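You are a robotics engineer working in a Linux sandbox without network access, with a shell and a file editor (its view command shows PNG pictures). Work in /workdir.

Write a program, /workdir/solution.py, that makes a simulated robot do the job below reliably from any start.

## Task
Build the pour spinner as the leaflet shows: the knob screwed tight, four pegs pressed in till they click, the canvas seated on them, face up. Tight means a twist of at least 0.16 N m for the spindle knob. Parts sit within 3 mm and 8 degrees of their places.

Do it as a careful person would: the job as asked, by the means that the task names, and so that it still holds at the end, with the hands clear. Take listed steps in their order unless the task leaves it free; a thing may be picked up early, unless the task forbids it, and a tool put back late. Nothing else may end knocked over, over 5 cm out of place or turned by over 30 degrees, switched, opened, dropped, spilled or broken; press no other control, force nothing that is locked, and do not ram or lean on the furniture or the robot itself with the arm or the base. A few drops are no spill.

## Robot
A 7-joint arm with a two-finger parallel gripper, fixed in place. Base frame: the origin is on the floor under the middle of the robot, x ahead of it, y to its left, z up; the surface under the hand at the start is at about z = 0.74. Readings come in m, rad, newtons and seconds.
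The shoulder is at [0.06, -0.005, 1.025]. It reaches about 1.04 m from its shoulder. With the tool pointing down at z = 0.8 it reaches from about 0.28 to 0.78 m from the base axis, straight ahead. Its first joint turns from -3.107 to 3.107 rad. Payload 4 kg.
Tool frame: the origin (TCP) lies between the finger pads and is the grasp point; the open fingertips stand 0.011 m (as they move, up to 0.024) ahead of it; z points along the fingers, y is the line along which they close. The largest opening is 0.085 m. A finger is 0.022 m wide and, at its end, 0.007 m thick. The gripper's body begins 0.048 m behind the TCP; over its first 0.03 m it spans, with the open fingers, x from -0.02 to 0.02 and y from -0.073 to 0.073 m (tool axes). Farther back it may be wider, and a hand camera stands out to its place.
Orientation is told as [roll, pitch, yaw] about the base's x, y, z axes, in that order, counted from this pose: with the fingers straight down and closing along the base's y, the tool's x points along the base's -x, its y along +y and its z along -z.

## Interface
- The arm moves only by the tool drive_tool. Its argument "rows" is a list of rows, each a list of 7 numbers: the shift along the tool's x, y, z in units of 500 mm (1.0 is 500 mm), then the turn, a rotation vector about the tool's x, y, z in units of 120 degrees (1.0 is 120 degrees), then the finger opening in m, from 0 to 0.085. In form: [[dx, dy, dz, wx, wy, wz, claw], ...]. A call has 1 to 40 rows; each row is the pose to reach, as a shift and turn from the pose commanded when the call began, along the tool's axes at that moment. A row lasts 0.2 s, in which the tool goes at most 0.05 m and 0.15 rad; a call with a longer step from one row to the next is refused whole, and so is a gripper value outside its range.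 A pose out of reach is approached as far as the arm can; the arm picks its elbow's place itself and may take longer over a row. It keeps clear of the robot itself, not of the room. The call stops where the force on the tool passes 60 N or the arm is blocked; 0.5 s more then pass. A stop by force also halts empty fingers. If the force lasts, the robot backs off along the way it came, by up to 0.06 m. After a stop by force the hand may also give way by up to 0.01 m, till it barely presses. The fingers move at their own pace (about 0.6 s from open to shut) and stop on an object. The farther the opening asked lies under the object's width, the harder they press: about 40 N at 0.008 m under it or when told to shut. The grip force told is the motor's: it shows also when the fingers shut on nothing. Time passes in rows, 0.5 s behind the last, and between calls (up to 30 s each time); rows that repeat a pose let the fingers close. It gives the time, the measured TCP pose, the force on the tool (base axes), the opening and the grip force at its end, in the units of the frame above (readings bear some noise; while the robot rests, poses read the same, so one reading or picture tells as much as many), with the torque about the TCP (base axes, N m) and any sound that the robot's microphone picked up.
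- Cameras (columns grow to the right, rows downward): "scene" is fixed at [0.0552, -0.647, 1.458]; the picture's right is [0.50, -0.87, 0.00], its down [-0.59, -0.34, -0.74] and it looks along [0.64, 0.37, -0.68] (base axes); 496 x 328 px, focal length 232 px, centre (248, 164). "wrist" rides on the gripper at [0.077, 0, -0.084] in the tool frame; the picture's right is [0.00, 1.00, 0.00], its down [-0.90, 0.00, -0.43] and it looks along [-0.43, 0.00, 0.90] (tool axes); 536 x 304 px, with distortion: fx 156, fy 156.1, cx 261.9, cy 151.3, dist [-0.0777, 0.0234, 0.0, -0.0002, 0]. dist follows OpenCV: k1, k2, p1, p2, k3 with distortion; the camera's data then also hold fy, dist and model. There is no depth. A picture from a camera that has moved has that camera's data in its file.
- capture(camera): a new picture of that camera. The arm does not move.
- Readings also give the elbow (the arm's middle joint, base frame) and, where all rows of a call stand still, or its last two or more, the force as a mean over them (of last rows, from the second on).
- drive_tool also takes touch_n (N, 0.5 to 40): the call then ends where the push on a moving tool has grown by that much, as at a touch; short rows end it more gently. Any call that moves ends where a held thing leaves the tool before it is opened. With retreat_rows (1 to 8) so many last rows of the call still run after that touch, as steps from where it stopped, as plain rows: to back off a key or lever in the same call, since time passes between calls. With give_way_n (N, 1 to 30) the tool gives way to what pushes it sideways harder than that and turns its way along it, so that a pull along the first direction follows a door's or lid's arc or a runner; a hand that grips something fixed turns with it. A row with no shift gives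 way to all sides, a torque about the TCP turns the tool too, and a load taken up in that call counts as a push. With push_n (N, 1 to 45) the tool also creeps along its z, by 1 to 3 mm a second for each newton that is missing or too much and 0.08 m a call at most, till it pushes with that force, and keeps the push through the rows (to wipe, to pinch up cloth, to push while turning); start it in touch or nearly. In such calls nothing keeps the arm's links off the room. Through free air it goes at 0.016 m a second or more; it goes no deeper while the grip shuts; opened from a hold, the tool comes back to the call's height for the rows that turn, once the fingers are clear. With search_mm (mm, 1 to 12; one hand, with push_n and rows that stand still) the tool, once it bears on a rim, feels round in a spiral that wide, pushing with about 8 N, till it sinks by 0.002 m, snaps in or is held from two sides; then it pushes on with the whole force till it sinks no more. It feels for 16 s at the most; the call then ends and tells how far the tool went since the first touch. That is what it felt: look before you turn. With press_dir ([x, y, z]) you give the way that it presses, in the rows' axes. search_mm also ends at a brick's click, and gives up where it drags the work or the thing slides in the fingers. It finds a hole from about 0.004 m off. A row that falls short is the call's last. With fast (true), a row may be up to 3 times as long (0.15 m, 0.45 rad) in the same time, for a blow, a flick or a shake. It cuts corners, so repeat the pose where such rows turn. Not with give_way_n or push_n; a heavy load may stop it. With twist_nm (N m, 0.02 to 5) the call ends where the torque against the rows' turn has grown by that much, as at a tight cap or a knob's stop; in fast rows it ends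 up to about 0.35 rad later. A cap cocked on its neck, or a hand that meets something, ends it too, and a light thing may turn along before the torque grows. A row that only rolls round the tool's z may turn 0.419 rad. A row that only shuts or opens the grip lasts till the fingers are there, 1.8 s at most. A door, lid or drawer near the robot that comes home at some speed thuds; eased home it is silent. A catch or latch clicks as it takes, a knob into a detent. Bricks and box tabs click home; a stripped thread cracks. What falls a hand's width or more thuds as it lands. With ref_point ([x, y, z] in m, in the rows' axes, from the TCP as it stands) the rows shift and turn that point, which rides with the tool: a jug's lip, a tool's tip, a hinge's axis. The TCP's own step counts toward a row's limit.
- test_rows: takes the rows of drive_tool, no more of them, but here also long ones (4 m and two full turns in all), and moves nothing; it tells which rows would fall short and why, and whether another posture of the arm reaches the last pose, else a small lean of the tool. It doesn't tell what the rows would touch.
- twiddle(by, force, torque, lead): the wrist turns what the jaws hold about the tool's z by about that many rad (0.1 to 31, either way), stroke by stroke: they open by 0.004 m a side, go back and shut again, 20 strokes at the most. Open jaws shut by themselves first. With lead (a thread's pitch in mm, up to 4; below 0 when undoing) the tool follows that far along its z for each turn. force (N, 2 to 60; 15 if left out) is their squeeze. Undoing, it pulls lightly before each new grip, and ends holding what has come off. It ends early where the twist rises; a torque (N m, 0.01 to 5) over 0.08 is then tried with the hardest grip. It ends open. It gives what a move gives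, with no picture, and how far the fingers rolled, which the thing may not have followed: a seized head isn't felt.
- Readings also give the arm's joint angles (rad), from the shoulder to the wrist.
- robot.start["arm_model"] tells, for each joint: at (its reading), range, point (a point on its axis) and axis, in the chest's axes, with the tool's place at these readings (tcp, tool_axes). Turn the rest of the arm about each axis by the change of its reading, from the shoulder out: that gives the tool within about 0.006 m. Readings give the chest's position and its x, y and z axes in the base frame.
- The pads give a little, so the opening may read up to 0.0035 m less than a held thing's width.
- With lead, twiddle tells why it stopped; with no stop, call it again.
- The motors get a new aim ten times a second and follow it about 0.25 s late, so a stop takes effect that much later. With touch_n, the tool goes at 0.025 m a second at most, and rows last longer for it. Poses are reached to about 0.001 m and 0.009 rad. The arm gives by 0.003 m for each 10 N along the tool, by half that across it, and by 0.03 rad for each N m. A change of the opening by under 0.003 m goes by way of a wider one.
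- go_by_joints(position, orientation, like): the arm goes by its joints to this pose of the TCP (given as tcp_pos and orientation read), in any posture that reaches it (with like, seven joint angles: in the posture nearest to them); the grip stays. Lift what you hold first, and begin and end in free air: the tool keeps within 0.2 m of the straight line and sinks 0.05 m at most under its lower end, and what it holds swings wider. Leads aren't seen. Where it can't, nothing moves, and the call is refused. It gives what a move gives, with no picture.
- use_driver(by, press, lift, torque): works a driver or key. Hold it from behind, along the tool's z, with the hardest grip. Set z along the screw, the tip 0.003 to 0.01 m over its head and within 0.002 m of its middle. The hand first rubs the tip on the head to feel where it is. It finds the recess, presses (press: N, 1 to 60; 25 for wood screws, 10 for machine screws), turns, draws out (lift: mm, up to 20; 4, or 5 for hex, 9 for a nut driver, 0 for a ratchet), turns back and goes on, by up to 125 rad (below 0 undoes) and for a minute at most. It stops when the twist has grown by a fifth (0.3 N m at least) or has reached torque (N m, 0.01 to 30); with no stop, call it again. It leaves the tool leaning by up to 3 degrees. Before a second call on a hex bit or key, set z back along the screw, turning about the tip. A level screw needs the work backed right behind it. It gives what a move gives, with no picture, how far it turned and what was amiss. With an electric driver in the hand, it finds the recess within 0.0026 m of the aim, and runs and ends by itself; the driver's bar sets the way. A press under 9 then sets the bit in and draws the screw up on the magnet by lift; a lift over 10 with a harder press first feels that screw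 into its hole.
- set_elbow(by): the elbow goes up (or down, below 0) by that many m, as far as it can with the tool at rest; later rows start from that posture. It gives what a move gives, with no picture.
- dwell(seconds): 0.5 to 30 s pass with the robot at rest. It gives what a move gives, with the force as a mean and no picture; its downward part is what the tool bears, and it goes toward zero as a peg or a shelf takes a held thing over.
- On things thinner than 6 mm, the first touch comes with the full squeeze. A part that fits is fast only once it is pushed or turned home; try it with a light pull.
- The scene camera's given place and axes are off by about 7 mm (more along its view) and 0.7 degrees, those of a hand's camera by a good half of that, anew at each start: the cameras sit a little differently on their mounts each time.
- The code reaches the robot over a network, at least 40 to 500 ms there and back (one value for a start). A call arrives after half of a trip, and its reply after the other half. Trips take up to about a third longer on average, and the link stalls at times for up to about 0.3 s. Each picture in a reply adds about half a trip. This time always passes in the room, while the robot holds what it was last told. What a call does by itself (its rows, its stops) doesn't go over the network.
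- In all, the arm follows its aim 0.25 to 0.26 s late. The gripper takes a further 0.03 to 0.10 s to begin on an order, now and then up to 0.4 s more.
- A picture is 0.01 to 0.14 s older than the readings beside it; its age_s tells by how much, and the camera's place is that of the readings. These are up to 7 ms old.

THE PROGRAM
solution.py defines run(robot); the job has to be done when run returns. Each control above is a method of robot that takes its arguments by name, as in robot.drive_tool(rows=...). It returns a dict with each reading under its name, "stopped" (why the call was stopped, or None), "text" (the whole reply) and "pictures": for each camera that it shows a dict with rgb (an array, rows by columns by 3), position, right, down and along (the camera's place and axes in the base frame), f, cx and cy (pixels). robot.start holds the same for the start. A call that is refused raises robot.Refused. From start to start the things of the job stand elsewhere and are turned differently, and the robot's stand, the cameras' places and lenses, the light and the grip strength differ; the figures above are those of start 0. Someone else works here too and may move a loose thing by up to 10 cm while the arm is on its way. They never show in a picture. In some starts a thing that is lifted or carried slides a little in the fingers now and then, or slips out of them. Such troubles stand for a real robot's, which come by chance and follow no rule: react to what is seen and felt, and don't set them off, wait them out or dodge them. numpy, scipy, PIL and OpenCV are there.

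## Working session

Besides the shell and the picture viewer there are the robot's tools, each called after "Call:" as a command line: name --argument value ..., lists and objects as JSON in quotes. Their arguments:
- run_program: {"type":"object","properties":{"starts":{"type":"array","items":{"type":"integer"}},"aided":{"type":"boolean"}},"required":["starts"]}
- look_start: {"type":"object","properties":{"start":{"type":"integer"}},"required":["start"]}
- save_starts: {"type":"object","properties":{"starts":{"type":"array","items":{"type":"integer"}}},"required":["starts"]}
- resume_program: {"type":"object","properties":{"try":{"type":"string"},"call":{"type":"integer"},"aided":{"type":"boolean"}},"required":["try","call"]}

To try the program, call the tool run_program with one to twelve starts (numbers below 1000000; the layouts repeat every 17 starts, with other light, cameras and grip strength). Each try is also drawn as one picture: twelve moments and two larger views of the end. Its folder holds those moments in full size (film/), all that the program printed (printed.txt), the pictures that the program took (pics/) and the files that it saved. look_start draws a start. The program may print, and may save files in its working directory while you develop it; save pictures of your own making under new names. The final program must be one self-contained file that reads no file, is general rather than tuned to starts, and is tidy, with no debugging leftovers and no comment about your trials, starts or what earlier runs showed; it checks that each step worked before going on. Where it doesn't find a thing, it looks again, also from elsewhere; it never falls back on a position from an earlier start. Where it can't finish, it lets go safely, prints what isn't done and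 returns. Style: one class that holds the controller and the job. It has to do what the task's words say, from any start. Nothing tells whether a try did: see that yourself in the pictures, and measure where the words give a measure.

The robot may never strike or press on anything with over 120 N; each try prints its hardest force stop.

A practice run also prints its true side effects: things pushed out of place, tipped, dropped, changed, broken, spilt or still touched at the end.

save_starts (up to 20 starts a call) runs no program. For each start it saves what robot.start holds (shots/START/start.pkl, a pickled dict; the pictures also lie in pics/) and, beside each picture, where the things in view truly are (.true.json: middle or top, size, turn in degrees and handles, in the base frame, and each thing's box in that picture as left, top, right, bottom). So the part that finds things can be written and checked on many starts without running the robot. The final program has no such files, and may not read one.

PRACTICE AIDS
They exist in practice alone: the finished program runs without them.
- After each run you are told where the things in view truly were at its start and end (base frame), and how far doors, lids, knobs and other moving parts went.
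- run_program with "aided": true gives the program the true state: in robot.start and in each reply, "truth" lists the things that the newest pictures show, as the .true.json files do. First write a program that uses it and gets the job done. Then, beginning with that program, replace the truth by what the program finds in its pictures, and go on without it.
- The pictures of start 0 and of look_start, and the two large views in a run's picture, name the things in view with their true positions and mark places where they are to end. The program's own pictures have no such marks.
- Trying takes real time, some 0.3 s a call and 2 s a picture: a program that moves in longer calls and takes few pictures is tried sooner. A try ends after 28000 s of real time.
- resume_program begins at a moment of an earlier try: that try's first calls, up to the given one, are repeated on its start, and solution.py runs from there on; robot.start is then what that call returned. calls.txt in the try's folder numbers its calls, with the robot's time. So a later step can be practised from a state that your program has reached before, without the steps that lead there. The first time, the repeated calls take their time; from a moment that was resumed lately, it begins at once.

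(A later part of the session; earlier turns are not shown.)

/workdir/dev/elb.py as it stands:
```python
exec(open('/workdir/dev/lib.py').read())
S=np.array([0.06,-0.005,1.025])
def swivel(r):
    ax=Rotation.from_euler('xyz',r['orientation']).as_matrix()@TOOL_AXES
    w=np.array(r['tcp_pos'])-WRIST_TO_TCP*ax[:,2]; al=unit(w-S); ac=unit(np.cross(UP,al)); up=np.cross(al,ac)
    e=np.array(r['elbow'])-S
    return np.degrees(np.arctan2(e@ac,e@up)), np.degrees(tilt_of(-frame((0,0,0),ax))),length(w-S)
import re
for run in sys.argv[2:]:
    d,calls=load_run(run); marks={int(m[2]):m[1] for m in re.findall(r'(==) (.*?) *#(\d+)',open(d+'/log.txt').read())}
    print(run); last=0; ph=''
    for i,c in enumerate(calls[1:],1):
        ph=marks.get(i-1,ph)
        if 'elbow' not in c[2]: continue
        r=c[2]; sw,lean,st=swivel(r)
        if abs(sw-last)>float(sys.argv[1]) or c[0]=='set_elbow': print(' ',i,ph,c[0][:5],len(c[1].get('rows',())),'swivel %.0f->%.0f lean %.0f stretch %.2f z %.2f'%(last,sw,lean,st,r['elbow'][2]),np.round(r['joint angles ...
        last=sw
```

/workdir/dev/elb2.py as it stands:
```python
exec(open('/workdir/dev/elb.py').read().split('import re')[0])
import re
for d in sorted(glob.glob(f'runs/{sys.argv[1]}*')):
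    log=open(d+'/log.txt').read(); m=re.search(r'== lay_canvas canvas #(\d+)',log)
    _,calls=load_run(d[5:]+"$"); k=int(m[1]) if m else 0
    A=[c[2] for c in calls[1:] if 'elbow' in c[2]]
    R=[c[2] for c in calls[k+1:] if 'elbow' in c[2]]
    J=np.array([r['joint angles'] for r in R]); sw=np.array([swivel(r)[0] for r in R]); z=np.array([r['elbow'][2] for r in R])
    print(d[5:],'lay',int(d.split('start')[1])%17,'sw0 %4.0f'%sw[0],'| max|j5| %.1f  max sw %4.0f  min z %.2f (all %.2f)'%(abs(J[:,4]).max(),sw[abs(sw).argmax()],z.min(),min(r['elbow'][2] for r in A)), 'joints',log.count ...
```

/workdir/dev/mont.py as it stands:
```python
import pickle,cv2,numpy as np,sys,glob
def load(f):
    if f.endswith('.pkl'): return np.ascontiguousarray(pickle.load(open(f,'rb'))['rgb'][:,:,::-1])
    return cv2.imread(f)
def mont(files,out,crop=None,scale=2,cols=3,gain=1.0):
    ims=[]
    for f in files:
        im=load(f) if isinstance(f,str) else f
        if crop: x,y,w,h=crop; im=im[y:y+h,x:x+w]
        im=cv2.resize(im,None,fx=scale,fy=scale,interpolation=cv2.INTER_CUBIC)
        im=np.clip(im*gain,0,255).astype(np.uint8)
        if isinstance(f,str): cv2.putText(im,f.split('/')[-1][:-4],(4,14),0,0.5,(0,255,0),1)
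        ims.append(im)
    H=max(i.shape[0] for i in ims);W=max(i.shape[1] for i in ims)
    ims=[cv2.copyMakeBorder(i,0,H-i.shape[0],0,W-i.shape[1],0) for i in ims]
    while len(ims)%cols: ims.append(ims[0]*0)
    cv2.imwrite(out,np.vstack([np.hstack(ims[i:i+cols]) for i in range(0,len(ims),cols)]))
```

```bash
cd /workdir && cat dev/mk dev/dbg.py dev/lib.py dev/stress.py dev/drops.py; ls runs | tail -5
```

```text
#!/bin/bash
# mk [clean] : builds solution.py
cd /workdir; cat src/[a-y]_*.py > solution.py; [ "$1" = clean ] || cat dev/dbg.py $1 >> solution.py; python -m py_compile solution.py; wc -l solution.py

# ======== debugging wrapper (development only) ========
import pickle, builtins, time, traceback, functools
np.set_printoptions(precision=4, suppress=True, linewidth=220)
_log = open('log.txt', 'w')
def LOG(*a): builtins.print(*a, file=_log, flush=True)
def print(*a): LOG('PRINT', *a); builtins.print(*a)
_N = {'ball bearing':'bearing','hub disc':'hub','brass collar':'collar','blue spinner arm':'blue arm','orange spinner arm':'orange arm','spindle knob':'knob','canvas peg':'peg','square canvas':'canvas','peg rack':'rack','canvas rest':'rest','spinner base':'tray'}
class Rec:
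    def __init__(s, r): s.r = r; s.start = r.start; s.Refused = r.Refused; s.n = 0; s.canvas = False; s.pics = 0; s.truth = r.start.get('truth'); s.f = open('calls.pkl', 'wb'); pickle.dump(r.start, s.f)
    def __getattr__(s, k):
        def f(**kw):
            s.n += 1
            try: rep = getattr(s.r, k)(**kw)
            except s.Refused as e: LOG('REFUSED', k, e); raise
            pickle.dump((k, kw, rep), s.f); s.f.flush()
            if k == 'capture': s.truth = rep.get('truth'); s.pics += 1
            else:
                odd = {a: b for a, b in rep.items() if not a.startswith('stopped') and a not in ('mean force','tcp_pos','orientation','ft_force','moment','grip_width','gripper_force','stops so far','time_s','text','pictures','truth','joint angles','elbow','chest position','chest axes',"joints allow a turn about the tool's z of")}
                LOG(f'    #{s.n}', k[:5], len(kw.get('rows', ())), {a: b for a, b in kw.items() if a != 'rows'} or '', rep.get('tcp_pos'), 'F', rep.get('ft_force'), rep.get('moment') if 'touch_n' in kw or s.canvas else '', 'w', rep.get('grip_width'), 't', rep.get('time_s'), (rep.get('stopped') or '')[:70], odd or '')
            return rep
        return f
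def true_of(b, name, pose):
    kind = 'peg' if name.startswith('peg') else name
    h = SHAPES[kind].points[:, 2].max() if kind != 'tray' else 0.09
    c = carry(pose, h / 2 * UP)
    L = [t for t in b.robot.truth or [] if _N.get(t['name']) == kind]
    if not L: return f'{name} at {c.round(4)} tilt {np.degrees(tilt_of(pose)):.1f}'
    t = min(L, key=lambda t: length(np.array(t['centre']) - c)); e = (c - np.array(t['centre']) - 0.0005 * UP) * 1000
    y = f" yawerr {np.degrees(wrap(bearing_of(pose[:3,0])-np.radians(t['yaw']),np.pi/2)):.1f}" if kind.endswith('arm') or kind == 'canvas' else ''
    return f"{name} true {t['centre']} err {e.round(1)} tilt {np.degrees(tilt_of(pose)):.1f}/{t['tilt']}{y}"
_fit = fit; _last = [None]
def fit(*a, **k): r = _fit(*a, **k); _last[0] = r; return r
def sup(): return f'sup {_last[0].support:.2f}/{_last[0].seen:.0f}'
def hook(name, after=None, before=None):
    if not hasattr(SpinnerBuilder, name): return
    f = getattr(SpinnerBuilder, name)
    def g(s, *a, **k):
        if before: LOG(before(s, *a))
        t0 = time.process_time(); r = f(s, *a, **k); dt = time.process_time() - t0
        if after: LOG(after(s, r, *a), f'[{dt:.0f}s]' if dt > 3 else '')
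        return r
    setattr(SpinnerBuilder, name, g)
def _look(s, r):
    pickle.dump(dict(things={k: v.pose for k, v in s.things.items()}, held=s.held and (s.held.name, s.held.pose), truth=s.robot.truth, grey=s.grey, mount=s.mount, tool=s.tool, width=s.width, call=s.robot.n, done=list(s.done)), open(f'v{s.robot.pics:03d}.pkl', 'wb'))
    return f'  look v{s.robot.pics} #{s.robot.n}' + (' ' + true_of(s, 'canvas', s.tool @ s.held.pose) if s.held and s.held.name == 'canvas' else '')
hook('look', _look)
hook('survey', lambda s, r: 'SURVEY mount ' + str((s.mount[:3, 3] * 1000).round(1)) + '\n' + '\n'.join(f'  {k} {t.pose[:3,3].round(3)} {getattr(t,"score",0):.2f}' for k, t in s.things.items()))
hook('confirm', lambda s, r, n, v: f'  confirm {r} {sup()} ' + true_of(s, n, s.things[n].pose))
hook('check_in_hand', lambda s, r, v: f'  in hand {sup()} {(s.held.pose[:3,3]*1000).round(1)} ' + true_of(s, s.held.name, s.tool @ s.held.pose), lambda s, v: f'  prior         {(s.held.pose[:3,3]*1000).round(1)} ' + true_of(s, s.held.name, s.tool @ s.held.pose))
hook('find_spindle', lambda s, r, v: f'  spindle {sup()} {r[:2]} ' + true_of(s, 'tray', s.things['tray'].pose))
hook('find_rotor', lambda s, r, v: f'  rotor {r} {sup()} yaw {np.degrees(bearing_of(s.things["blue arm"].pose[:3,0])):.1f} ' + true_of(s, 'blue arm', s.things['blue arm'].pose))
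hook('height_on_spindle', lambda s, r, n, v: f'  height {r and round(r*1000,1)} ' + true_of(s, n, s.things[n].pose))
hook('choose_grip', lambda s, r, n, *a: f'  grip {n} NONE' if r[0] is None else f'  grip {n} direct {r[1]} cost {r[0].cost:.2f} lean {np.degrees(tilt_of(-r[0].tool)):.0f} open {r[0].opening:.3f} posture {np.round(posture(s.shoulder,r[0].tool),2)}')
hook('spot', lambda s, r, n, *a: f'  spot {n} {[(t.pose[:3,3].round(3),round(t.score,2),round(tilt_of(t.pose),1)) for t in r]}')
hook('touch', lambda s, r, *a: f'  touch {r}' + (f' z {(s.tool@s.held.pose)[2,3]-TABLE:.4f}' if s.held else ''))
hook('measure_canvas', lambda s, r: f'  seated {r[1]} off {((s.things["canvas"].pose-s.things["tray"].pose)[:3,3]*1000-105*UP).round(1)} ' + true_of(s, 'canvas', s.things['canvas'].pose))
hook('feel_in', lambda s, r, *a: f'  feel {r} clicks {s.clicks}' + (f' z {s.held_pose()[2,3]-TABLE:.4f}' if s.held else ''))
hook('twist_knob', lambda s, r, *a: f'  twist {r}')
hook('grasp', lambda s, r, *a: f'  grasp {r} w {s.width}')
for _n in ('make_room', 'turn_rotor', 'drag', 'nudge_canvas', 'inspect_rotor', 'stack', 'press_peg', 'search', 'put_down', 'by_joints', 'lay_canvas'): hook(_n, None, lambda s, *a, n=_n: f'== {n} {a[0] if a and isinstance(a[0],str) else ""} #{s.robot.n}')
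_lc = SpinnerBuilder.lay_canvas
def lay_canvas(s, n): s.robot.canvas = True; return _lc(s, n)
SpinnerBuilder.lay_canvas = lay_canvas
def run(robot):
    b = SpinnerBuilder(Rec(robot))
    try: b.build()
    except Exception: LOG(traceback.format_exc()); raise
    LOG('END', b.done, 'cpu', time.process_time())
import sys,pickle,json,glob,time,os
exec(compile(''.join(open(f).read() for f in sorted(glob.glob('/workdir/src/[a-y]_*.py'))),'all.py','exec'))
sys.path.insert(0,'/workdir/dev')
from mont import mont
np.set_printoptions(precision=4, suppress=True, linewidth=200)
def V(pic):
    if isinstance(pic,str): pic=pickle.load(open(pic,'rb'))
    v=make_view(pic,frame(pic['tcp'],pic['R']) if 'dist' in pic else None,pic.get('width') or 0.085); v.truth=pic.get('truth'); return v
def mount_of(x): x=np.array(x)*1e-3; return frame(x[:3],turn(x[3:6]))
M0=mount_of([-1.74,0.7,6.99,1.04,1.08,2.84])
def draw(v,things,scale=5,pad=12,gamma=0.7,size=None):
    U=[sight_lines(v,b,p)[1] for b,p in things]
    A=np.vstack(U+[project(v,things[0][1][:3,3][None])]); lo=np.floor(A.min(0)-pad).astype(int); hi=np.ceil(A.max(0)+pad).astype(int)
    if size: scale=size/max(hi-lo)
    M=np.array([[scale,0,-lo[0]*scale],[0,scale,-lo[1]*scale]],float)
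    im=cv2.warpAffine(v.rgb[:,:,::-1],M,tuple(((hi-lo)*scale).astype(int).tolist()),flags=cv2.INTER_CUBIC)
    im=(np.clip(im/255,0,1)**gamma*255).astype(np.uint8)
    for u in U:
        for q in np.round((u-lo)*scale).astype(int): cv2.rectangle(im,tuple(q.tolist()),tuple((q+(scale>3)).tolist()),(0,255,0),-1)
    return im
NAMES={'ball bearing':'bearing','hub disc':'hub','brass collar':'collar','blue spinner arm':'blue arm','orange spinner arm':'orange arm','spindle knob':'knob','canvas peg':'peg','square canvas':'canvas','peg rack':'rack','canvas rest':'rest','spinner base':'tray'}
def surveys():
    D=pickle.load(open('/workdir/dev/surveys.pkl','rb'))
    for n,d in D.items():
        d['vs']=[mounted(V(p),d['M']) for p in d['pics'] if p['cam']=='wrist']
        d['area']=(0.26,0.98,d['T'][1]-0.52,d['T'][1]+0.62)
    return D
def top(im): return np.ascontiguousarray(np.clip(im[::-1,::-1,::-1],0,255).astype(np.uint8))
def load_run(run):
    d=sorted(glob.glob(f'/workdir/runs/{run.rstrip("$")}')or glob.glob(f'/workdir/runs/{run}*'))[-1]; f=open(d+'/calls.pkl','rb'); out=[pickle.load(f)]
    try:
        while True: out.append(pickle.load(f))
    except EOFError: pass
    return d,out
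def look_at(run,v):
    d,calls=load_run(run); st=pickle.load(open(f'{d}/v{v:03d}.pkl','rb'))
    view=mounted(make_view(calls[st['call']][2]['pictures']['wrist'],st['tool'],st['width']),st['mount'])
    return view,st
def builder(st):
    b=SpinnerBuilder.__new__(SpinnerBuilder); b.shoulder=np.array([0.06,-0.005,1.025]); b.things={}; b.clouds={}; b.done=list(st.get('done',[])); b.held=None; b.handled=set(); b.last_seen={}
    b.grey=st.get('grey'); b.mount=st.get('mount')
    for k,p in st['things'].items():
        kind=k.split()[0] if k.startswith(('peg','bottle')) else k
        t=Record(body=slab(0.33,0.44,0.15) if k=='leaflet' else SHAPES[kind],pose=p,floor=TABLE+0.04*(k=='canvas'))
        if kind in LOOKS: t.look=LOOKS['lying peg' if kind=='peg' and tilt_of(p)>1 else kind]
        b.things[k]=t
    return b
def drops(): return pickle.load(open('/workdir/dev/drops.pkl','rb'))
def views_of(o): return [mounted(make_view(p,st['tool'],st['width']),st['mount']) for p,st in zip(o['pics'],o['states'])]
def crop(view,c,px,size=200):
    u=project(view,np.array(c)[None])[0]
    im=cv2.getRectSubPix(view.rgb[:,:,::-1].astype(np.uint8),(px,px),tuple(u.tolist()))
    return cv2.resize((255*(im/255.)**0.7).astype(np.uint8),(size,size),interpolation=cv2.INTER_CUBIC)

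_pick = SpinnerBuilder.pick; _dropped = set()
def pick(s, name, places, rise):
    _pick(s, name, places, rise)
    if name in DROP and name not in _dropped:
        _dropped.add(name); rng = np.random.default_rng(int(abs(s.tool[0, 3]) * 1e6) % 99991)
        seat = s.place_for(places(), rise); over = shifted(seat, rise * UP) @ inverse(s.held.pose)
        if name in PEGS: goal = shifted(over, rng.uniform(0.02, 0.06) * unit((s.aim - over)[:3, 3] * (1, 1, 0)))
        else: goal = between(shifted(s.aim, (over[2, 3] - s.aim[2, 3]) * UP), over, rng.uniform(0.2, 0.9))
        s.fly(goal); LOG('DROP', name, s.held_pose()[:3, 3] - s.things['tray'].pose[:3, 3])
        s.set_claw(s.held.width + 0.004); s.drive([s.aim] * 2); s.set_claw(0); s.check_hold()
SpinnerBuilder.pick = pick

def go_drop(s, name, places, rise, rng, full=False):
    s.unwind()
    s.pick(name, places, rise)
    seat = s.place_for(places(), rise); over = shifted(seat, rise * UP) @ inverse(s.held.pose)
    low = s.aim; start = shifted(s.aim, (over[2, 3] - s.aim[2, 3]) * UP); tray = s.things['tray'].pose[:3, 3]
    if full:
        s.fly(over); s.move(shifted(over, -0.02 * UP)); s.move(over); LOG('CARRIED')
        goal = low if rng.random() < 0.25 else between(start, over, rng.uniform(0.0, 0.9))
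    else:
        shares = np.linspace(0, 1, 60); size = s.held.thing.body.size
        r = np.array([length((between(start, over, k) @ s.held.pose)[:2, 3] - tray[:2]) for k in shares])
        ok = (abs(r - 0.128) < 0.9 * size) | (r < (0.1 if 'blue arm' in s.done else 0.02 + size)) & (r > 0.012)
        goal = between(start, over, rng.choice(shares[ok]))
    s.fly(goal); held = s.held; at = s.held_pose()[:3, 3]
    s.set_claw(held.width + (0.05 if name == 'canvas' else 0.004))
    if name == 'canvas': s.move(backed(s.aim, 0.06))
    s.drive([s.aim] * 3); s.held = None
    LOG('DROP', name, at - tray, 'v', s.robot.pics + 1)
    s.rise(0.06); s.unwind()
    for aside in (0.0, 1.8, -1.8):
        s.fly(s.view_pose(np.array([*at[:2], TABLE]), 0.2, aside), OPEN); s.look_over()
    LOG('LANDED', name, [(t['centre'], t['yaw'], t['tilt']) for t in s.robot.truth if _N.get(t['name']) == name.rstrip(' 1234')])

def assemble(s):
    rng = np.random.default_rng(int(abs(s.mount[0, 3]) * 1e8) % 99991)
    for name in STACK:
        if MODE == 'built' and name in STACK[:4]:
            s.unwind(); s.stack(name); s.done.append(name); continue
        try: go_drop(s, name, partial(s.seats, 'blue arm' if name == 'orange arm' else name), SPINDLE_TIP - SEATS[name] + 0.015, rng)
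        except RuntimeError as e:
            LOG('SKIP', name, e)
            if s.held: s.put_down()
    if MODE == 'built': s.unwind(); s.inspect_rotor()
    else:
        s.unwind(); s.fly(s.view_pose(s.things["tray"].pose[:3, 3] + ARM_TOP * UP, 0.12), OPEN)
        s.things['blue arm'] = Record(body=SHAPES['blue arm'], pose=upright(s.things['tray'].pose[:3, 3] + 0.055 * UP, np.pi / 2 + rng.uniform(-0.5, 0.5)))
    LOG(f'== lay_canvas canvas #{s.robot.n}')
    go_drop(s, 'canvas', s.canvas_seats, 0.03, rng, True)
SpinnerBuilder.assemble = assemble
031_start11
031_start13
031_start14
031_start16
031_start4
```

```bash
cd /workdir && cp -r src src_v7 && dev/mk
```

```text
1823 solution.py
```

Call:
run_program --starts '[136,137,138,139,140,141,142,143,144,145,146,147]' --aided true

```text
start 136: the program ran to its end; ended at 616 s after 252 calls; force stops 0; side effects: none; picture: runs/032_start136/film.png
truly, at the start (base frame, m): ball bearing middle [0.501, 0.108, 0.745], turned -154.0 degrees; hub disc middle [0.684, -0.111, 0.747], turned -69.0 degrees; brass collar middle [0.331, -0.234, 0.745], turned 91.0 degrees; blue spinner arm middle [0.771, 0.033, 0.747], turned -102.0 degrees; orange spinner arm middle [0.519, -0.041, 0.747], turned 103.0 degrees; square canvas middle [0.72, -0.623, 0.788], turned -89.0 degrees; canvas peg middle [0.486, -0.575, 0.767], turned -162.0 degrees; canvas peg middle [0.371, -0.54, 0.75], turned 111.0 degrees; canvas peg middle [0.388, -0.355, 0.767], turned 135.0 degrees; canvas peg middle [0.451, -0.349, 0.767], turned -141.0 degrees; spindle knob middle [0.654, 0.019, 0.749], turned 99.0 degrees; peg rack middle [0.475, -0.498, 0.748], turned -91.0 degrees; spinner base middle [0.621, -0.32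, 0.785], turned -90.0 degrees
truly, at the end (base frame, m): blue spinner arm middle [0.621, -0.32, 0.802], turned 87.0 degrees; orange spinner arm middle [0.621, -0.32, 0.802], turned 177.0 degrees; square canvas middle [0.621, -0.321, 0.853], turned -48.0 degrees; spinner base middle [0.621, -0.32, 0.785], turned -90.0 degrees; pour spinner leaflet middle [0.874, -0.291, 0.873], turned -91.0 degrees; peg rack middle [0.475, -0.498, 0.748], turned -91.0 degrees; canvas rest middle [0.72, -0.623, 0.76], turned -89.0 degrees
The pour spinner is built.

start 137: the program ran to its end; ended at 715 s after 325 calls; force stops 0; side effects: none; picture: runs/032_start137/film.png
truly, at the start (base frame, m): ball bearing middle [0.474, -0.147, 0.745], turned -57.0 degrees; hub disc middle [0.348, -0.086, 0.747], turned 93.0 degrees; brass collar middle [0.657, -0.133, 0.745], turned -20.0 degrees; blue spinner arm middle [0.611, -0.191, 0.747], turned -1.0 degrees; orange spinner arm middle [0.641, -0.011, 0.747], turned 80.0 degrees; square canvas middle [0.672, -0.743, 0.788], turned -97.0 degrees; canvas peg middle [0.393, -0.524, 0.767], turned 2.0 degrees; canvas peg middle [0.696, -0.623, 0.767], turned -118.0 degrees; canvas peg middle [0.338, -0.574, 0.767], turned -3.0 degrees; canvas peg middle [0.362, -0.431, 0.767], turned -117.0 degrees; spindle knob middle [0.717, -0.037, 0.749], turned 9.0 degrees; spinner base middle [0.621, -0.37, 0.785], turned -90.0 degrees
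truly, at the end (base frame, m): blue spinner arm middle [0.621, -0.37, 0.802], turned -90.0 degrees; orange spinner arm middle [0.621, -0.37, 0.802], turned 0.0 degrees; square canvas middle [0.62, -0.37, 0.854], turned -133.0 degrees; spinner base middle [0.621, -0.37, 0.785], turned -90.0 degrees; pour spinner leaflet middle [0.869, -0.402, 0.873], turned -90.0 degrees; peg rack middle [0.606, -0.56, 0.748], turned -90.0 degrees
The pour spinner is built.

start 138: the program ran to its end; ended at 747 s after 310 calls; force stops 0; side effects: none; picture: runs/032_start138/film.png
truly, at the start (base frame, m): ball bearing middle [0.65, -0.036, 0.745], turned -69.0 degrees; hub disc middle [0.49, -0.119, 0.747], turned 169.0 degrees; brass collar middle [0.774, -0.036, 0.745], turned -5.0 degrees; blue spinner arm middle [0.626, -0.121, 0.747], turned 24.0 degrees; orange spinner arm middle [0.709, 0.178, 0.747], turned -119.0 degrees; square canvas middle [0.596, -0.685, 0.788], turned -103.0 degrees; canvas peg middle [0.715, -0.558, 0.767], turned -69.0 degrees; canvas peg middle [0.438, -0.473, 0.767], turned 22.0 degrees; canvas peg middle [0.431, -0.289, 0.767], turned -28.0 degrees; canvas peg middle [0.479, -0.553, 0.767], turned -116.0 degrees; spindle knob middle [0.5, -0.032, 0.749], turned 26.0 degrees
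truly, at the end (base frame, m): blue spinner arm middle [0.671, -0.32, 0.802], turned -93.0 degrees; orange spinner arm middle [0.671, -0.32, 0.802], turned 176.0 degrees; square canvas middle [0.671, -0.319, 0.854], turned -139.0 degrees; spinner base middle [0.671, -0.32, 0.785], turned -90.0 degrees; peg rack middle [0.656, -0.51, 0.748], turned -90.0 degrees; pour spinner leaflet middle [0.936, -0.333, 0.873], turned -90.0 degrees
The pour spinner is built.

start 139: the program ran to its end; ended at 727 s after 283 calls; force stops 0; side effects: none; picture: runs/032_start139/film.png
truly, at the start (base frame, m): ball bearing middle [0.738, 0.09, 0.745], turned -31.0 degrees; hub disc middle [0.659, 0.054, 0.747], turned -111.0 degrees; brass collar middle [0.497, -0.188, 0.745], turned 148.0 degrees; blue spinner arm middle [0.511, -0.061, 0.747], turned -47.0 degrees; orange spinner arm middle [0.68, -0.151, 0.747], turned -150.0 degrees; square canvas middle [0.694, -0.736, 0.788], turned -88.0 degrees; canvas peg middle [0.443, -0.493, 0.767], turned -70.0 degrees; canvas peg middle [0.433, -0.444, 0.767], turned 71.0 degrees; canvas peg middle [0.42, -0.569, 0.767], turned 69.0 degrees; canvas peg middle [0.721, -0.62, 0.767], turned 159.0 degrees; spindle knob middle [0.662, -0.054, 0.749], turned -112.0 degrees; spinner base middle [0.621, -0.37, 0.785], turned -90.0 degrees; peg rack middle [0.606, -0.56, 0.748], turned -90.0 degrees; pour spinner leaflet middle [0.893, -0.33, 0.873], turned -91.0 degrees
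truly, at the end (base frame, m): blue spinner arm middle [0.621, -0.37, 0.802], turned -87.0 degrees; orange spinner arm middle [0.621, -0.37, 0.802], turned -177.0 degrees; square canvas middle [0.621, -0.37, 0.854], turned -133.0 degrees; spinner base middle [0.621, -0.37, 0.785], turned -90.0 degrees; peg rack middle [0.606, -0.56, 0.748], turned -90.0 degrees; pour spinner leaflet middle [0.893, -0.33, 0.873], turned -91.0 degrees
The pour spinner is built.

start 140: the program ran to its end; ended at 682 s after 288 calls; force stops 0; side effects: none; picture: runs/032_start140/film.png
truly, at the start (base frame, m): ball bearing middle [0.84, 0.095, 0.745], turned -86.0 degrees; hub disc middle [0.653, -0.128, 0.747], turned -88.0 degrees; brass collar middle [0.575, 0.015, 0.745], turned -152.0 degrees; blue spinner arm middle [0.612, -0.048, 0.747], turned 169.0 degrees; orange spinner arm middle [0.426, -0.119, 0.747], turned 63.0 degrees; square canvas middle [0.636, -0.603, 0.788], turned -94.0 degrees; canvas peg middle [0.422, -0.517, 0.767], turned 179.0 degrees; canvas peg middle [0.399, -0.288, 0.767], turned -52.0 degrees; canvas peg middle [0.365, -0.414, 0.767], turned -97.0 degrees; canvas peg middle [0.598, -0.483, 0.767], turned -55.0 degrees; spindle knob middle [0.744, 0.07, 0.749], turned 11.0 degrees; spinner base middle [0.621, -0.32, 0.785], turned -90.0 degrees
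truly, at the end (base frame, m): blue spinner arm middle [0.62, -0.32, 0.802], turned 82.0 degrees; orange spinner arm middle [0.62, -0.32, 0.802], turned -8.0 degrees; square canvas middle [0.621, -0.32, 0.854], turned -144.0 degrees; spinner base middle [0.621, -0.32, 0.785], turned -90.0 degrees; pour spinner leaflet middle [0.873, -0.26, 0.873], turned -87.0 degrees; peg rack middle [0.606, -0.51, 0.748], turned -90.0 degrees; canvas rest middle [0.636, -0.603, 0.76], turned -94.0 degrees
The pour spinner is built.

start 141: the program ran to its end; ended at 815 s after 337 calls; force stops 0; side effects: none; picture: runs/032_start141/film.png
truly, at the start (base frame, m): ball bearing middle [0.593, 0.428, 0.745], turned 144.0 degrees; hub disc middle [0.685, 0.263, 0.747], turned -155.0 degrees; brass collar middle [0.367, 0.07, 0.745], turned 21.0 degrees; blue spinner arm middle [0.62, 0.119, 0.747], turned -7.0 degrees; orange spinner arm middle [0.5, 0.289, 0.747], turned 14.0 degrees; square canvas middle [0.743, -0.431, 0.788], turned -76.0 degrees; canvas peg middle [0.649, -0.251, 0.75], turned 151.0 degrees; canvas peg middle [0.55, -0.372, 0.767], turned -34.0 degrees; canvas peg middle [0.761, -0.242, 0.767], turned -59.0 degrees; canvas peg middle [0.425, -0.102, 0.767], turned -39.0 degrees; spindle knob middle [0.425, 0.128, 0.749], turned -161.0 degrees; spinner base middle [0.621, -0.07, 0.785], turned -90.0 degrees
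truly, at the end (base frame, m): blue spinner arm middle [0.621, -0.07, 0.802], turned -92.0 degrees; orange spinner arm middle [0.621, -0.07, 0.802], turned -2.0 degrees; square canvas middle [0.621, -0.071, 0.853], turned -137.0 degrees; spinner base middle [0.621, -0.07, 0.785], turned -90.0 degrees; pour spinner leaflet middle [0.895, -0.06, 0.873], turned -91.0 degrees; peg rack middle [0.6, -0.3, 0.748], turned -86.0 degrees
The pour spinner is built.

start 142: the program ran to its end; ended at 698 s after 301 calls; force stops 0; side effects: none; picture: runs/032_start142/film.png
truly, at the start (base frame, m): ball bearing middle [0.768, -0.074, 0.745], turned -6.0 degrees; hub disc middle [0.769, 0.061, 0.747], turned -68.0 degrees; brass collar middle [0.76, -0.15, 0.745], turned 5.0 degrees; blue spinner arm middle [0.653, -0.069, 0.747], turned 70.0 degrees; orange spinner arm middle [0.41, -0.253, 0.747], turned 142.0 degrees; square canvas middle [0.61, -0.654, 0.788], turned -89.0 degrees; canvas peg middle [0.571, -0.493, 0.767], turned -89.0 degrees; canvas peg middle [0.49, -0.402, 0.767], turned -164.0 degrees; canvas peg middle [0.465, -0.504, 0.767], turned 69.0 degrees; canvas peg middle [0.674, -0.482, 0.75], turned 26.0 degrees; spindle knob middle [0.566, -0.003, 0.749], turned 25.0 degrees
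truly, at the end (base frame, m): blue spinner arm middle [0.671, -0.32, 0.802], turned -87.0 degrees; orange spinner arm middle [0.671, -0.32, 0.802], turned -178.0 degrees; square canvas middle [0.67, -0.321, 0.854], turned -132.0 degrees; spinner base middle [0.671, -0.32, 0.785], turned -90.0 degrees; pour spinner leaflet middle [0.938, -0.413, 0.873], turned -89.0 degrees; peg rack middle [0.708, -0.547, 0.748], turned -113.0 degrees
The pour spinner is built.

start 143: the program ran to its end; ended at 713 s after 277 calls; force stops 0; side effects: none; picture: runs/032_start143/film.png
truly, at the start (base frame, m): ball bearing middle [0.891, 0.057, 0.745], turned -1.0 degrees; hub disc middle [0.443, 0.219, 0.747], turned -23.0 degrees; brass collar middle [0.539, 0.002, 0.745], turned 11.0 degrees; blue spinner arm middle [0.344, 0.122, 0.747], turned -107.0 degrees; orange spinner arm middle [0.552, 0.092, 0.747], turned -27.0 degrees; square canvas middle [0.639, -0.496, 0.788], turned -74.0 degrees; canvas peg middle [0.42, -0.295, 0.767], turned 78.0 degrees; canvas peg middle [0.438, -0.196, 0.767], turned -10.0 degrees; canvas peg middle [0.428, -0.241, 0.767], turned 1.0 degrees; canvas peg middle [0.377, -0.249, 0.767], turned 109.0 degrees; spindle knob middle [0.63, 0.292, 0.749], turned 32.0 degrees; spout ring middle [0.572, 0.663, 0.753], turned -65.0 degrees
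truly, at the end (base frame, m): blue spinner arm middle [0.621, -0.17, 0.802], turned 88.0 degrees; orange spinner arm middle [0.621, -0.17, 0.802], turned -1.0 degrees; square canvas middle [0.621, -0.17, 0.854], turned -137.0 degrees; spinner base middle [0.621, -0.17, 0.785], turned -90.0 degrees; peg rack middle [0.606, -0.36, 0.748], turned -90.0 degrees; pour spinner leaflet middle [0.87, -0.276, 0.873], turned -91.0 degrees; canvas rest middle [0.639, -0.496, 0.76], turned -74.0 degrees
The pour spinner is built.

start 144: the program ran to its end; ended at 697 s after 260 calls; force stops 0; side effects: none; picture: runs/032_start144/film.png
truly, at the start (base frame, m): ball bearing middle [0.427, -0.212, 0.745], turned 37.0 degrees; hub disc middle [0.712, 0.097, 0.747], turned 175.0 degrees; brass collar middle [0.629, 0.062, 0.745], turned -35.0 degrees; blue spinner arm middle [0.498, 0.085, 0.747], turned -23.0 degrees; orange spinner arm middle [0.463, -0.056, 0.747], turned -38.0 degrees; square canvas middle [0.636, -0.703, 0.788], turned -86.0 degrees; canvas peg middle [0.449, -0.486, 0.767], turned -115.0 degrees; canvas peg middle [0.545, -0.582, 0.767], turned 103.0 degrees; canvas peg middle [0.369, -0.288, 0.767], turned -104.0 degrees; canvas peg middle [0.746, -0.499, 0.767], turned -133.0 degrees; spindle knob middle [0.712, -0.003, 0.749], turned -10.0 degrees
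truly, at the end (base frame, m): blue spinner arm middle [0.621, -0.32, 0.802], turned -92.0 degrees; orange spinner arm middle [0.621, -0.32, 0.802], turned -2.0 degrees; square canvas middle [0.621, -0.321, 0.854], turned -137.0 degrees; spinner base middle [0.621, -0.32, 0.785], turned -90.0 degrees; pour spinner leaflet middle [0.881, -0.257, 0.873], turned -90.0 degrees; peg rack middle [0.606, -0.51, 0.748], turned -90.0 degrees
The pour spinner is built.

start 145: the program ran to its end; ended at 649 s after 286 calls; force stops 0; side effects: none; picture: runs/032_start145/film.png
truly, at the start (base frame, m): ball bearing middle [0.394, -0.194, 0.745], turned -40.0 degrees; hub disc middle [0.571, 0.075, 0.747], turned -136.0 degrees; blue spinner arm middle [0.587, -0.095, 0.747], turned -3.0 degrees; orange spinner arm middle [0.385, 0.007, 0.747], turned 81.0 degrees; square canvas middle [0.598, -0.578, 0.788], turned -79.0 degrees; canvas peg middle [0.408, -0.544, 0.767], turned -18.0 degrees; canvas peg middle [0.448, -0.193, 0.767], turned 86.0 degrees; canvas peg middle [0.353, -0.39, 0.767], turned 64.0 degrees; canvas peg middle [0.729, -0.528, 0.767], turned -147.0 degrees; spindle knob middle [0.593, -0.003, 0.749], turned 165.0 degrees
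truly, at the end (base frame, m): blue spinner arm middle [0.621, -0.27, 0.802], turned -93.0 degrees; orange spinner arm middle [0.621, -0.27, 0.802], turned -4.0 degrees; square canvas middle [0.621, -0.27, 0.854], turned -139.0 degrees; spinner base middle [0.621, -0.27, 0.785], turned -90.0 degrees; peg rack middle [0.606, -0.46, 0.748], turned -90.0 degrees; pour spinner leaflet middle [0.892, -0.332, 0.873], turned -91.0 degrees; canvas rest middle [0.598, -0.578, 0.76], turned -79.0 degrees
The pour spinner is built.

start 146: the program ran to its end; ended at 1067 s after 485 calls; force stops 0; side effects: none; picture: runs/032_start146/film.png
truly, at the start (base frame, m): ball bearing middle [0.475, 0.1, 0.745], turned 141.0 degrees; hub disc middle [0.583, 0.268, 0.747], turned -112.0 degrees; brass collar middle [0.44, 0.292, 0.745], turned 116.0 degrees; blue spinner arm middle [0.652, 0.144, 0.747], turned -8.0 degrees; orange spinner arm middle [0.728, 0.219, 0.747], turned -167.0 degrees; square canvas middle [0.564, -0.44, 0.788], turned -72.0 degrees; canvas peg middle [0.747, -0.264, 0.767], turned -42.0 degrees; canvas peg middle [0.824, -0.313, 0.767], turned 143.0 degrees; canvas peg middle [0.694, -0.319, 0.767], turned 169.0 degrees; canvas peg middle [0.454, -0.199, 0.767], turned 131.0 degrees; spindle knob middle [0.47, 0.186, 0.749], turned 72.0 degrees; spinner base middle [0.621, -0.07, 0.785], turned -90.0 degrees
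truly, at the end (base frame, m): blue spinner arm middle [0.621, -0.07, 0.802], turned -57.0 degrees; orange spinner arm middle [0.621, -0.07, 0.802], turned -148.0 degrees; square canvas middle [0.621, -0.071, 0.854], turned -103.0 degrees; spinner base middle [0.621, -0.07, 0.785], turned -90.0 degrees; peg rack middle [0.606, -0.26, 0.748], turned -90.0 degrees; pour spinner leaflet middle [0.882, -0.063, 0.873], turned -89.0 degrees
the peg 4 slipped out of the fingers; trying again
the canvas is not down in the middle of the pegs; trying again
The pour spinner is built.

start 147: the program ran to its end; ended at 718 s after 292 calls; force stops 0; side effects: none; picture: runs/032_start147/film.png
truly, at the start (base frame, m): ball bearing middle [0.492, -0.127, 0.745], turned -37.0 degrees; hub disc middle [0.616, -0.041, 0.747], turned -166.0 degrees; brass collar middle [0.487, -0.012, 0.745], turned 155.0 degrees; blue spinner arm middle [0.653, -0.176, 0.747], turned 25.0 degrees; orange spinner arm middle [0.533, 0.074, 0.747], turned 149.0 degrees; square canvas middle [0.601, -0.71, 0.788], turned -119.0 degrees; canvas peg middle [0.339, -0.487, 0.767], turned -76.0 degrees; canvas peg middle [0.405, -0.452, 0.767], turned -2.0 degrees; canvas peg middle [0.418, -0.306, 0.767], turned -122.0 degrees; canvas peg middle [0.738, -0.603, 0.767], turned -153.0 degrees; spindle knob middle [0.381, -0.249, 0.749], turned 63.0 degrees
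truly, at the end (base frame, m): blue spinner arm middle [0.621, -0.37, 0.802], turned -90.0 degrees; orange spinner arm middle [0.621, -0.37, 0.802], turned 179.0 degrees; square canvas middle [0.62, -0.37, 0.854], turned -137.0 degrees; spinner base middle [0.621, -0.37, 0.785], turned -90.0 degrees; peg rack middle [0.606, -0.56, 0.748], turned -90.0 degrees; pour spinner leaflet middle [0.89, -0.37, 0.873], turned -90.0 degrees
The pour spinner is built.
```

```bash
cd /workdir; cat dev/L dev/S; dev/S 146 170 | awk '/slipped/{f=1} f' | head -120
```

```text
#!/bin/bash
# L start [all] : newest log of that start
cd /workdir; d=$(ls -d runs/*_start$1 | tail -1); if [ -n "$2" ]; then cat $d/log.txt; else grep -v -e '^    #' -e '  look' $d/log.txt; fi | cut -c1-200
#!/bin/bash
# S start : short log
cd /workdir; dev/L $1 | grep -v -e '  prior' -e 'touch False' -e 'inspect_rotor' | sed -e 's/ posture.*//' -e 's/np.float64//g; s/array//g' -e 's/tilt 0.0\/0//' -e 's/  */ /g' | cut -c1-${2:-125}
PRINT the peg 4 slipped out of the fingers; trying again
== press_peg peg 4 #255
== search peg 4 #255
 spindle sup 0.58/804 [ 0.6207 -0.0712] tray true [0.621, -0.07, 0.785] err [-0.3 -1.2 0. ] 
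 rotor True sup 0.77/568 yaw 86.4 blue arm true [0.621, -0.07, 0.802] err [-0.8 -1.1 0.1] tilt 0.3/0 yawerr 0.4 
 spindle sup 0.54/780 [ 0.621 -0.0707] tray true [0.621, -0.07, 0.785] err [-0. -0.7 0. ] 
 rotor True sup 0.77/774 yaw 86.4 blue arm true [0.621, -0.07, 0.802] err [-0.5 -0.8 -0.3] tilt 0.3/0 yawerr 0.4 
 spot peg 4 [(([ 0.727, -0.055, 0.759]), (0.64), 1.5)] [5s]
 grip peg 4 NONE 
== make_room peg 4 #259
 spindle sup 0.58/891 [ 0.6207 -0.0713] tray true [0.621, -0.07, 0.785] err [-0.3 -1.3 0. ] 
 rotor True sup 0.70/615 yaw 86.5 blue arm true [0.621, -0.07, 0.802] err [-0.7 -1.5 -0.3] tilt 0.3/0 yawerr 0.5 
== turn_rotor #261
 spindle sup 0.56/890 [ 0.6206 -0.0711] tray true [0.621, -0.07, 0.785] err [-0.4 -1.1 0. ] 
 rotor True sup 0.48/838 yaw 124.6 blue arm true [0.621, -0.07, 0.802] err [-1.2 -1.2 -0.2] tilt 1.9/0 yawerr 1.6 
== search peg 4 #271
 spindle sup 0.59/762 [ 0.6206 -0.0709] tray true [0.621, -0.07, 0.785] err [-0.4 -0.9 0. ] 
 rotor True sup 0.73/579 yaw 124.5 blue arm true [0.621, -0.07, 0.802] err [-1.2 -0.9 0. ] tilt 1.5/0 yawerr 1.5 
 spindle sup 0.61/839 [ 0.6208 -0.0706] tray true [0.621, -0.07, 0.785] err [-0.2 -0.6 0. ] 
 rotor True sup 0.69/589 yaw 124.6 blue arm true [0.621, -0.07, 0.802] err [-1. -0.5 0. ] tilt 1.6/0 yawerr 1.6 
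 spot peg 4 [(([ 0.728, -0.054, 0.759]), (0.51), 1.5)] [5s]
 spindle sup 0.58/840 [ 0.6202 -0.0709] tray true [0.621, -0.07, 0.785] err [-0.8 -0.9 0. ] 
 rotor True sup 0.74/576 yaw 124.4 blue arm true [0.621, -0.07, 0.802] err [-1.7 -0.8 0.2] tilt 1.6/0 yawerr 1.4 
 spot peg 4 [(([ 0.728, -0.055, 0.759]), (0.53), 1.5)] [5s]
 grip peg 4 NONE 
== make_room peg 4 #277
 spindle sup 0.57/891 [ 0.6207 -0.0712] tray true [0.621, -0.07, 0.785] err [-0.3 -1.2 0. ] 
 rotor True sup 0.54/725 yaw 124.3 blue arm true [0.621, -0.07, 0.802] err [-1.3 -1. 0.3] tilt 1.5/0 yawerr 1.3 
== drag #279
 touch True 
== search peg 4 #288
 spindle sup 0.59/758 [ 0.6209 -0.0713] tray true [0.621, -0.07, 0.785] err [-0.1 -1.3 0. ] 
 rotor True sup 0.72/582 yaw 124.4 blue arm true [0.621, -0.07, 0.802] err [-1.1 -1. 0.3] tilt 1.3/0 yawerr 1.4 
 spindle sup 0.61/840 [ 0.6209 -0.0708] tray true [0.621, -0.07, 0.785] err [-0.1 -0.8 0. ] 
 rotor True sup 0.69/598 yaw 124.5 blue arm true [0.621, -0.07, 0.802] err [-1. -0.4 0.1] tilt 1.4/0 yawerr 1.5 
 spot peg 4 [(([ 0.707, -0.062, 0.759]), (0.67), 1.5)] [4s]
 grip peg 4 direct True cost 0.40 lean 10 open 0.032
 confirm True sup 0.64/182 peg 4 true [0.711, -0.089, 0.76] err [-1.3 -0.8 1. ] tilt 83.7/83 
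 grasp True w 0.0155 
== put_down #303
 in hand sup 0.42/199 [-12.2 0.5 23.6] peg 4 true [0.41, -0.173, 0.769] err [ 0.3 -0.6 1.5] tilt 83.4/84 
 touch True z 0.0083 
 grip peg 4 direct True cost 0.12 lean 40 open 0.032
 confirm True sup 0.81/150 peg 4 true [0.411, -0.169, 0.75] err [-1.7 -0.9 0. ] tilt 83.7/83 
 grasp True w 0.0156 
== put_down #318
 in hand sup 0.70/128 [-10.3 0.7 32.2] peg 4 true [0.561, 0.158, 0.783] err [-1.6 -0.5 1.9] tilt 1.4/1 
 touch True z 0.0013 
 grip peg 4 direct True cost 0.00 lean 0 open 0.025
 confirm True sup 0.41/129 peg 4 true [0.563, 0.16, 0.767] err [-0.6 -1.7 0.5] 
 grasp True w 0.0099 
 in hand sup 0.44/85 [ 0.5 0.2 70.7] peg 4 true [0.68, -0.031, 0.848] err [-0.8 0.8 0.2] tilt 0.2/1 
 spindle sup 0.63/650 [ 0.6207 -0.0713] tray true [0.621, -0.07, 0.785] err [-0.3 -1.3 0. ] 
 rotor True sup 0.67/439 yaw 124.7 blue arm true [0.621, -0.07, 0.802] err [-1.4 -0.9 0.3] tilt 1.5/0 yawerr 1.7 
 touch True z 0.0650 
 feel True clicks 4 z 0.0571 
== lay_canvas canvas #344
 spindle sup 0.57/889 [ 0.6209 -0.0712] tray true [0.621, -0.07, 0.785] err [-0.1 -1.2 0. ] 
 rotor True sup 0.56/690 yaw 124.2 blue arm true [0.621, -0.07, 0.802] err [-1.1 -0.9 0.2] tilt 0.6/0 yawerr 0.2 
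 grip canvas direct True cost 2.03 lean 82 open 0.037
 confirm True sup 0.92/274 canvas true [0.564, -0.44, 0.788] err [-0.8 -0.6 0. ] yawerr 0.5 
 grasp True w 0.0117 
 touch True z 0.1123 
 touch True z 0.1134 
 touch True z 0.1124 
 touch True z 0.1123 
 touch True z 0.1124 
 touch True z 0.1128 
 touch True z 0.1122 
 touch True z 0.1123 
 spindle sup 0.35/882 [ 0.6209 -0.0712] tray true [0.621, -0.07, 0.785] err [-0.1 -1.2 0. ] 
 seated False off [ 0.3 -10.6 4.7] canvas true [0.622, -0.082, 0.858] err [-1. -0.5 -0.3] tilt 5.0/5 yawerr 0.2 
== nudge_canvas #400
== by_joints #400
 spindle sup 0.36/883 [ 0.6209 -0.0711] tray true [0.621, -0.07, 0.785] err [-0.1 -1.1 0. ] 
 seated False off [ 4.5 -2.3 5.8] canvas true [0.626, -0.073, 0.859] err [-0.7 -1.1 -0.2] tilt 4.6/5 yawerr 0.4 
== nudge_canvas #412
 spindle sup 0.36/882 [ 0.6206 -0.071 ] tray true [0.621, -0.07, 0.785] err [-0.4 -1. 0. ] 
 seated False off [ 0.2 -1.5 5.7] canvas true [0.622, -0.072, 0.859] err [-1.2 -1. -0.4] tilt 4.1/4 yawerr -0.2 
== nudge_canvas #421
 spindle sup 0.36/882 [ 0.6207 -0.0711] tray true [0.621, -0.07, 0.785] err [-0.3 -1.1 0. ] 
 seated False off [ 0.1 -1.4 5.8] canvas true [0.622, -0.072, 0.859] err [-1.2 -1.1 -0.3] tilt 4.3/4 yawerr 0.6 
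== nudge_canvas #429
 spindle sup 0.35/882 [ 0.6207 -0.0711] tray true [0.621, -0.07, 0.785] err [-0.3 -1.1 0. ] 
 seated False off [ 0.6 -1.1 5.8] canvas true [0.622, -0.072, 0.859] err [-0.7 -0.8 -0.2] tilt 4.1/4 yawerr 0.0 
== nudge_canvas #437
 spindle sup 0.34/883 [ 0.6207 -0.0711] tray true [0.621, -0.07, 0.785] err [-0.3 -1.1 0. ] 
 seated False off [ 0.8 -0.5 6. ] canvas true [0.622, -0.071, 0.859] err [-0.3 -1.1 -0. ] tilt 3.4/4 yawerr 0.3 
== nudge_canvas #454
PRINT the canvas is not down in the middle of the pegs; trying again
== lay_canvas canvas #463
 spindle sup 0.37/882 [ 0.621 -0.071] tray true [0.621, -0.07, 0.785] err [-0. -1. 0.] 
 seated True off [-1.6 -0.7 0.7] canvas true [0.62, -0.071, 0.854] err [-0.6 -0.7 -0.3] tilt 0.3/0 yawerr -0.4 
== nudge_canvas #465
 spindle sup 0.37/882 [ 0.6211 -0.0711] tray true [0.621, -0.07, 0.785] err [ 0.1 -1.1 0. ] 
 seated True off [-0.4 -0.9 0.6] canvas true [0.621, -0.071, 0.854] err [-0.4 -0.9 -0.4] tilt 0.4/0 yawerr -0.3 
PRINT The pour spinner is built.
END ['bearing', 'hub', 'blue arm', 'orange arm', 'collar', 'knob', 'peg 1', 'peg 2', 'peg 3', 'peg 4', 'canvas'] cpu 158.49655214
```

```bash
cd /workdir && python3 dev/elb2.py 032 2>&1 | tail -15; ls runs/032_start146 | head -30; cat runs/032_start146/printed.txt
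```

```text
032_start136 lay 0 sw0    5 | max|j5| 1.2  max sw  -60  min z 1.10 (all 1.10) joints 1 elbow 0 reach 0 leant 0 refused 0
032_start137 lay 1 sw0   -4 | max|j5| 1.3  max sw  109  min z 0.90 (all 0.90) joints 0 elbow 2 reach 1 leant 0 refused 0
032_start138 lay 2 sw0    2 | max|j5| 2.6  max sw  -39  min z 1.05 (all 1.05) joints 1 elbow 0 reach 0 leant 0 refused 0
032_start139 lay 3 sw0   -8 | max|j5| 1.4  max sw  106  min z 0.91 (all 0.91) joints 0 elbow 2 reach 1 leant 0 refused 0
032_start140 lay 4 sw0    4 | max|j5| 2.6  max sw  -40  min z 1.07 (all 1.07) joints 2 elbow 0 reach 0 leant 0 refused 0
032_start141 lay 5 sw0   -9 | max|j5| 2.8  max sw  -33  min z 1.09 (all 1.09) joints 3 elbow 0 reach 1 leant 0 refused 0
032_start142 lay 6 sw0  -27 | max|j5| 2.7  max sw  -36  min z 1.10 (all 1.10) joints 2 elbow 0 reach 0 leant 0 refused 0
032_start143 lay 7 sw0    2 | max|j5| 2.8  max sw  -33  min z 1.07 (all 1.07) joints 2 elbow 0 reach 0 leant 0 refused 0
032_start144 lay 8 sw0    3 | max|j5| 2.7  max sw  -38  min z 1.10 (all 1.10) joints 0 elbow 0 reach 0 leant 0 refused 0
032_start145 lay 9 sw0   -1 | max|j5| 2.7  max sw  -39  min z 1.09 (all 1.09) joints 2 elbow 0 reach 0 leant 0 refused 0
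032_start146 lay 10 sw0   16 | max|j5| 2.7  max sw  -58  min z 1.06 (all 1.06) joints 2 elbow 1 reach 1 leant 0 refused 0
032_start147 lay 11 sw0    6 | max|j5| 1.4  max sw   75  min z 1.02 (all 1.02) joints 0 elbow 1 reach 1 leant 0 refused 0
calls.pkl
calls.txt
film
film.png
log.txt
pics
printed.txt
solution.py
v001.pkl
v002.pkl
v003.pkl
v004.pkl
v005.pkl
v006.pkl
v007.pkl
v008.pkl
v009.pkl
v010.pkl
v011.pkl
v012.pkl
v013.pkl
v014.pkl
v015.pkl
v016.pkl
v017.pkl
v018.pkl
v019.pkl
v020.pkl
v021.pkl
v022.pkl
the peg 4 slipped out of the fingers; trying again
the canvas is not down in the middle of the pegs; trying again
The pour spinner is built.
```

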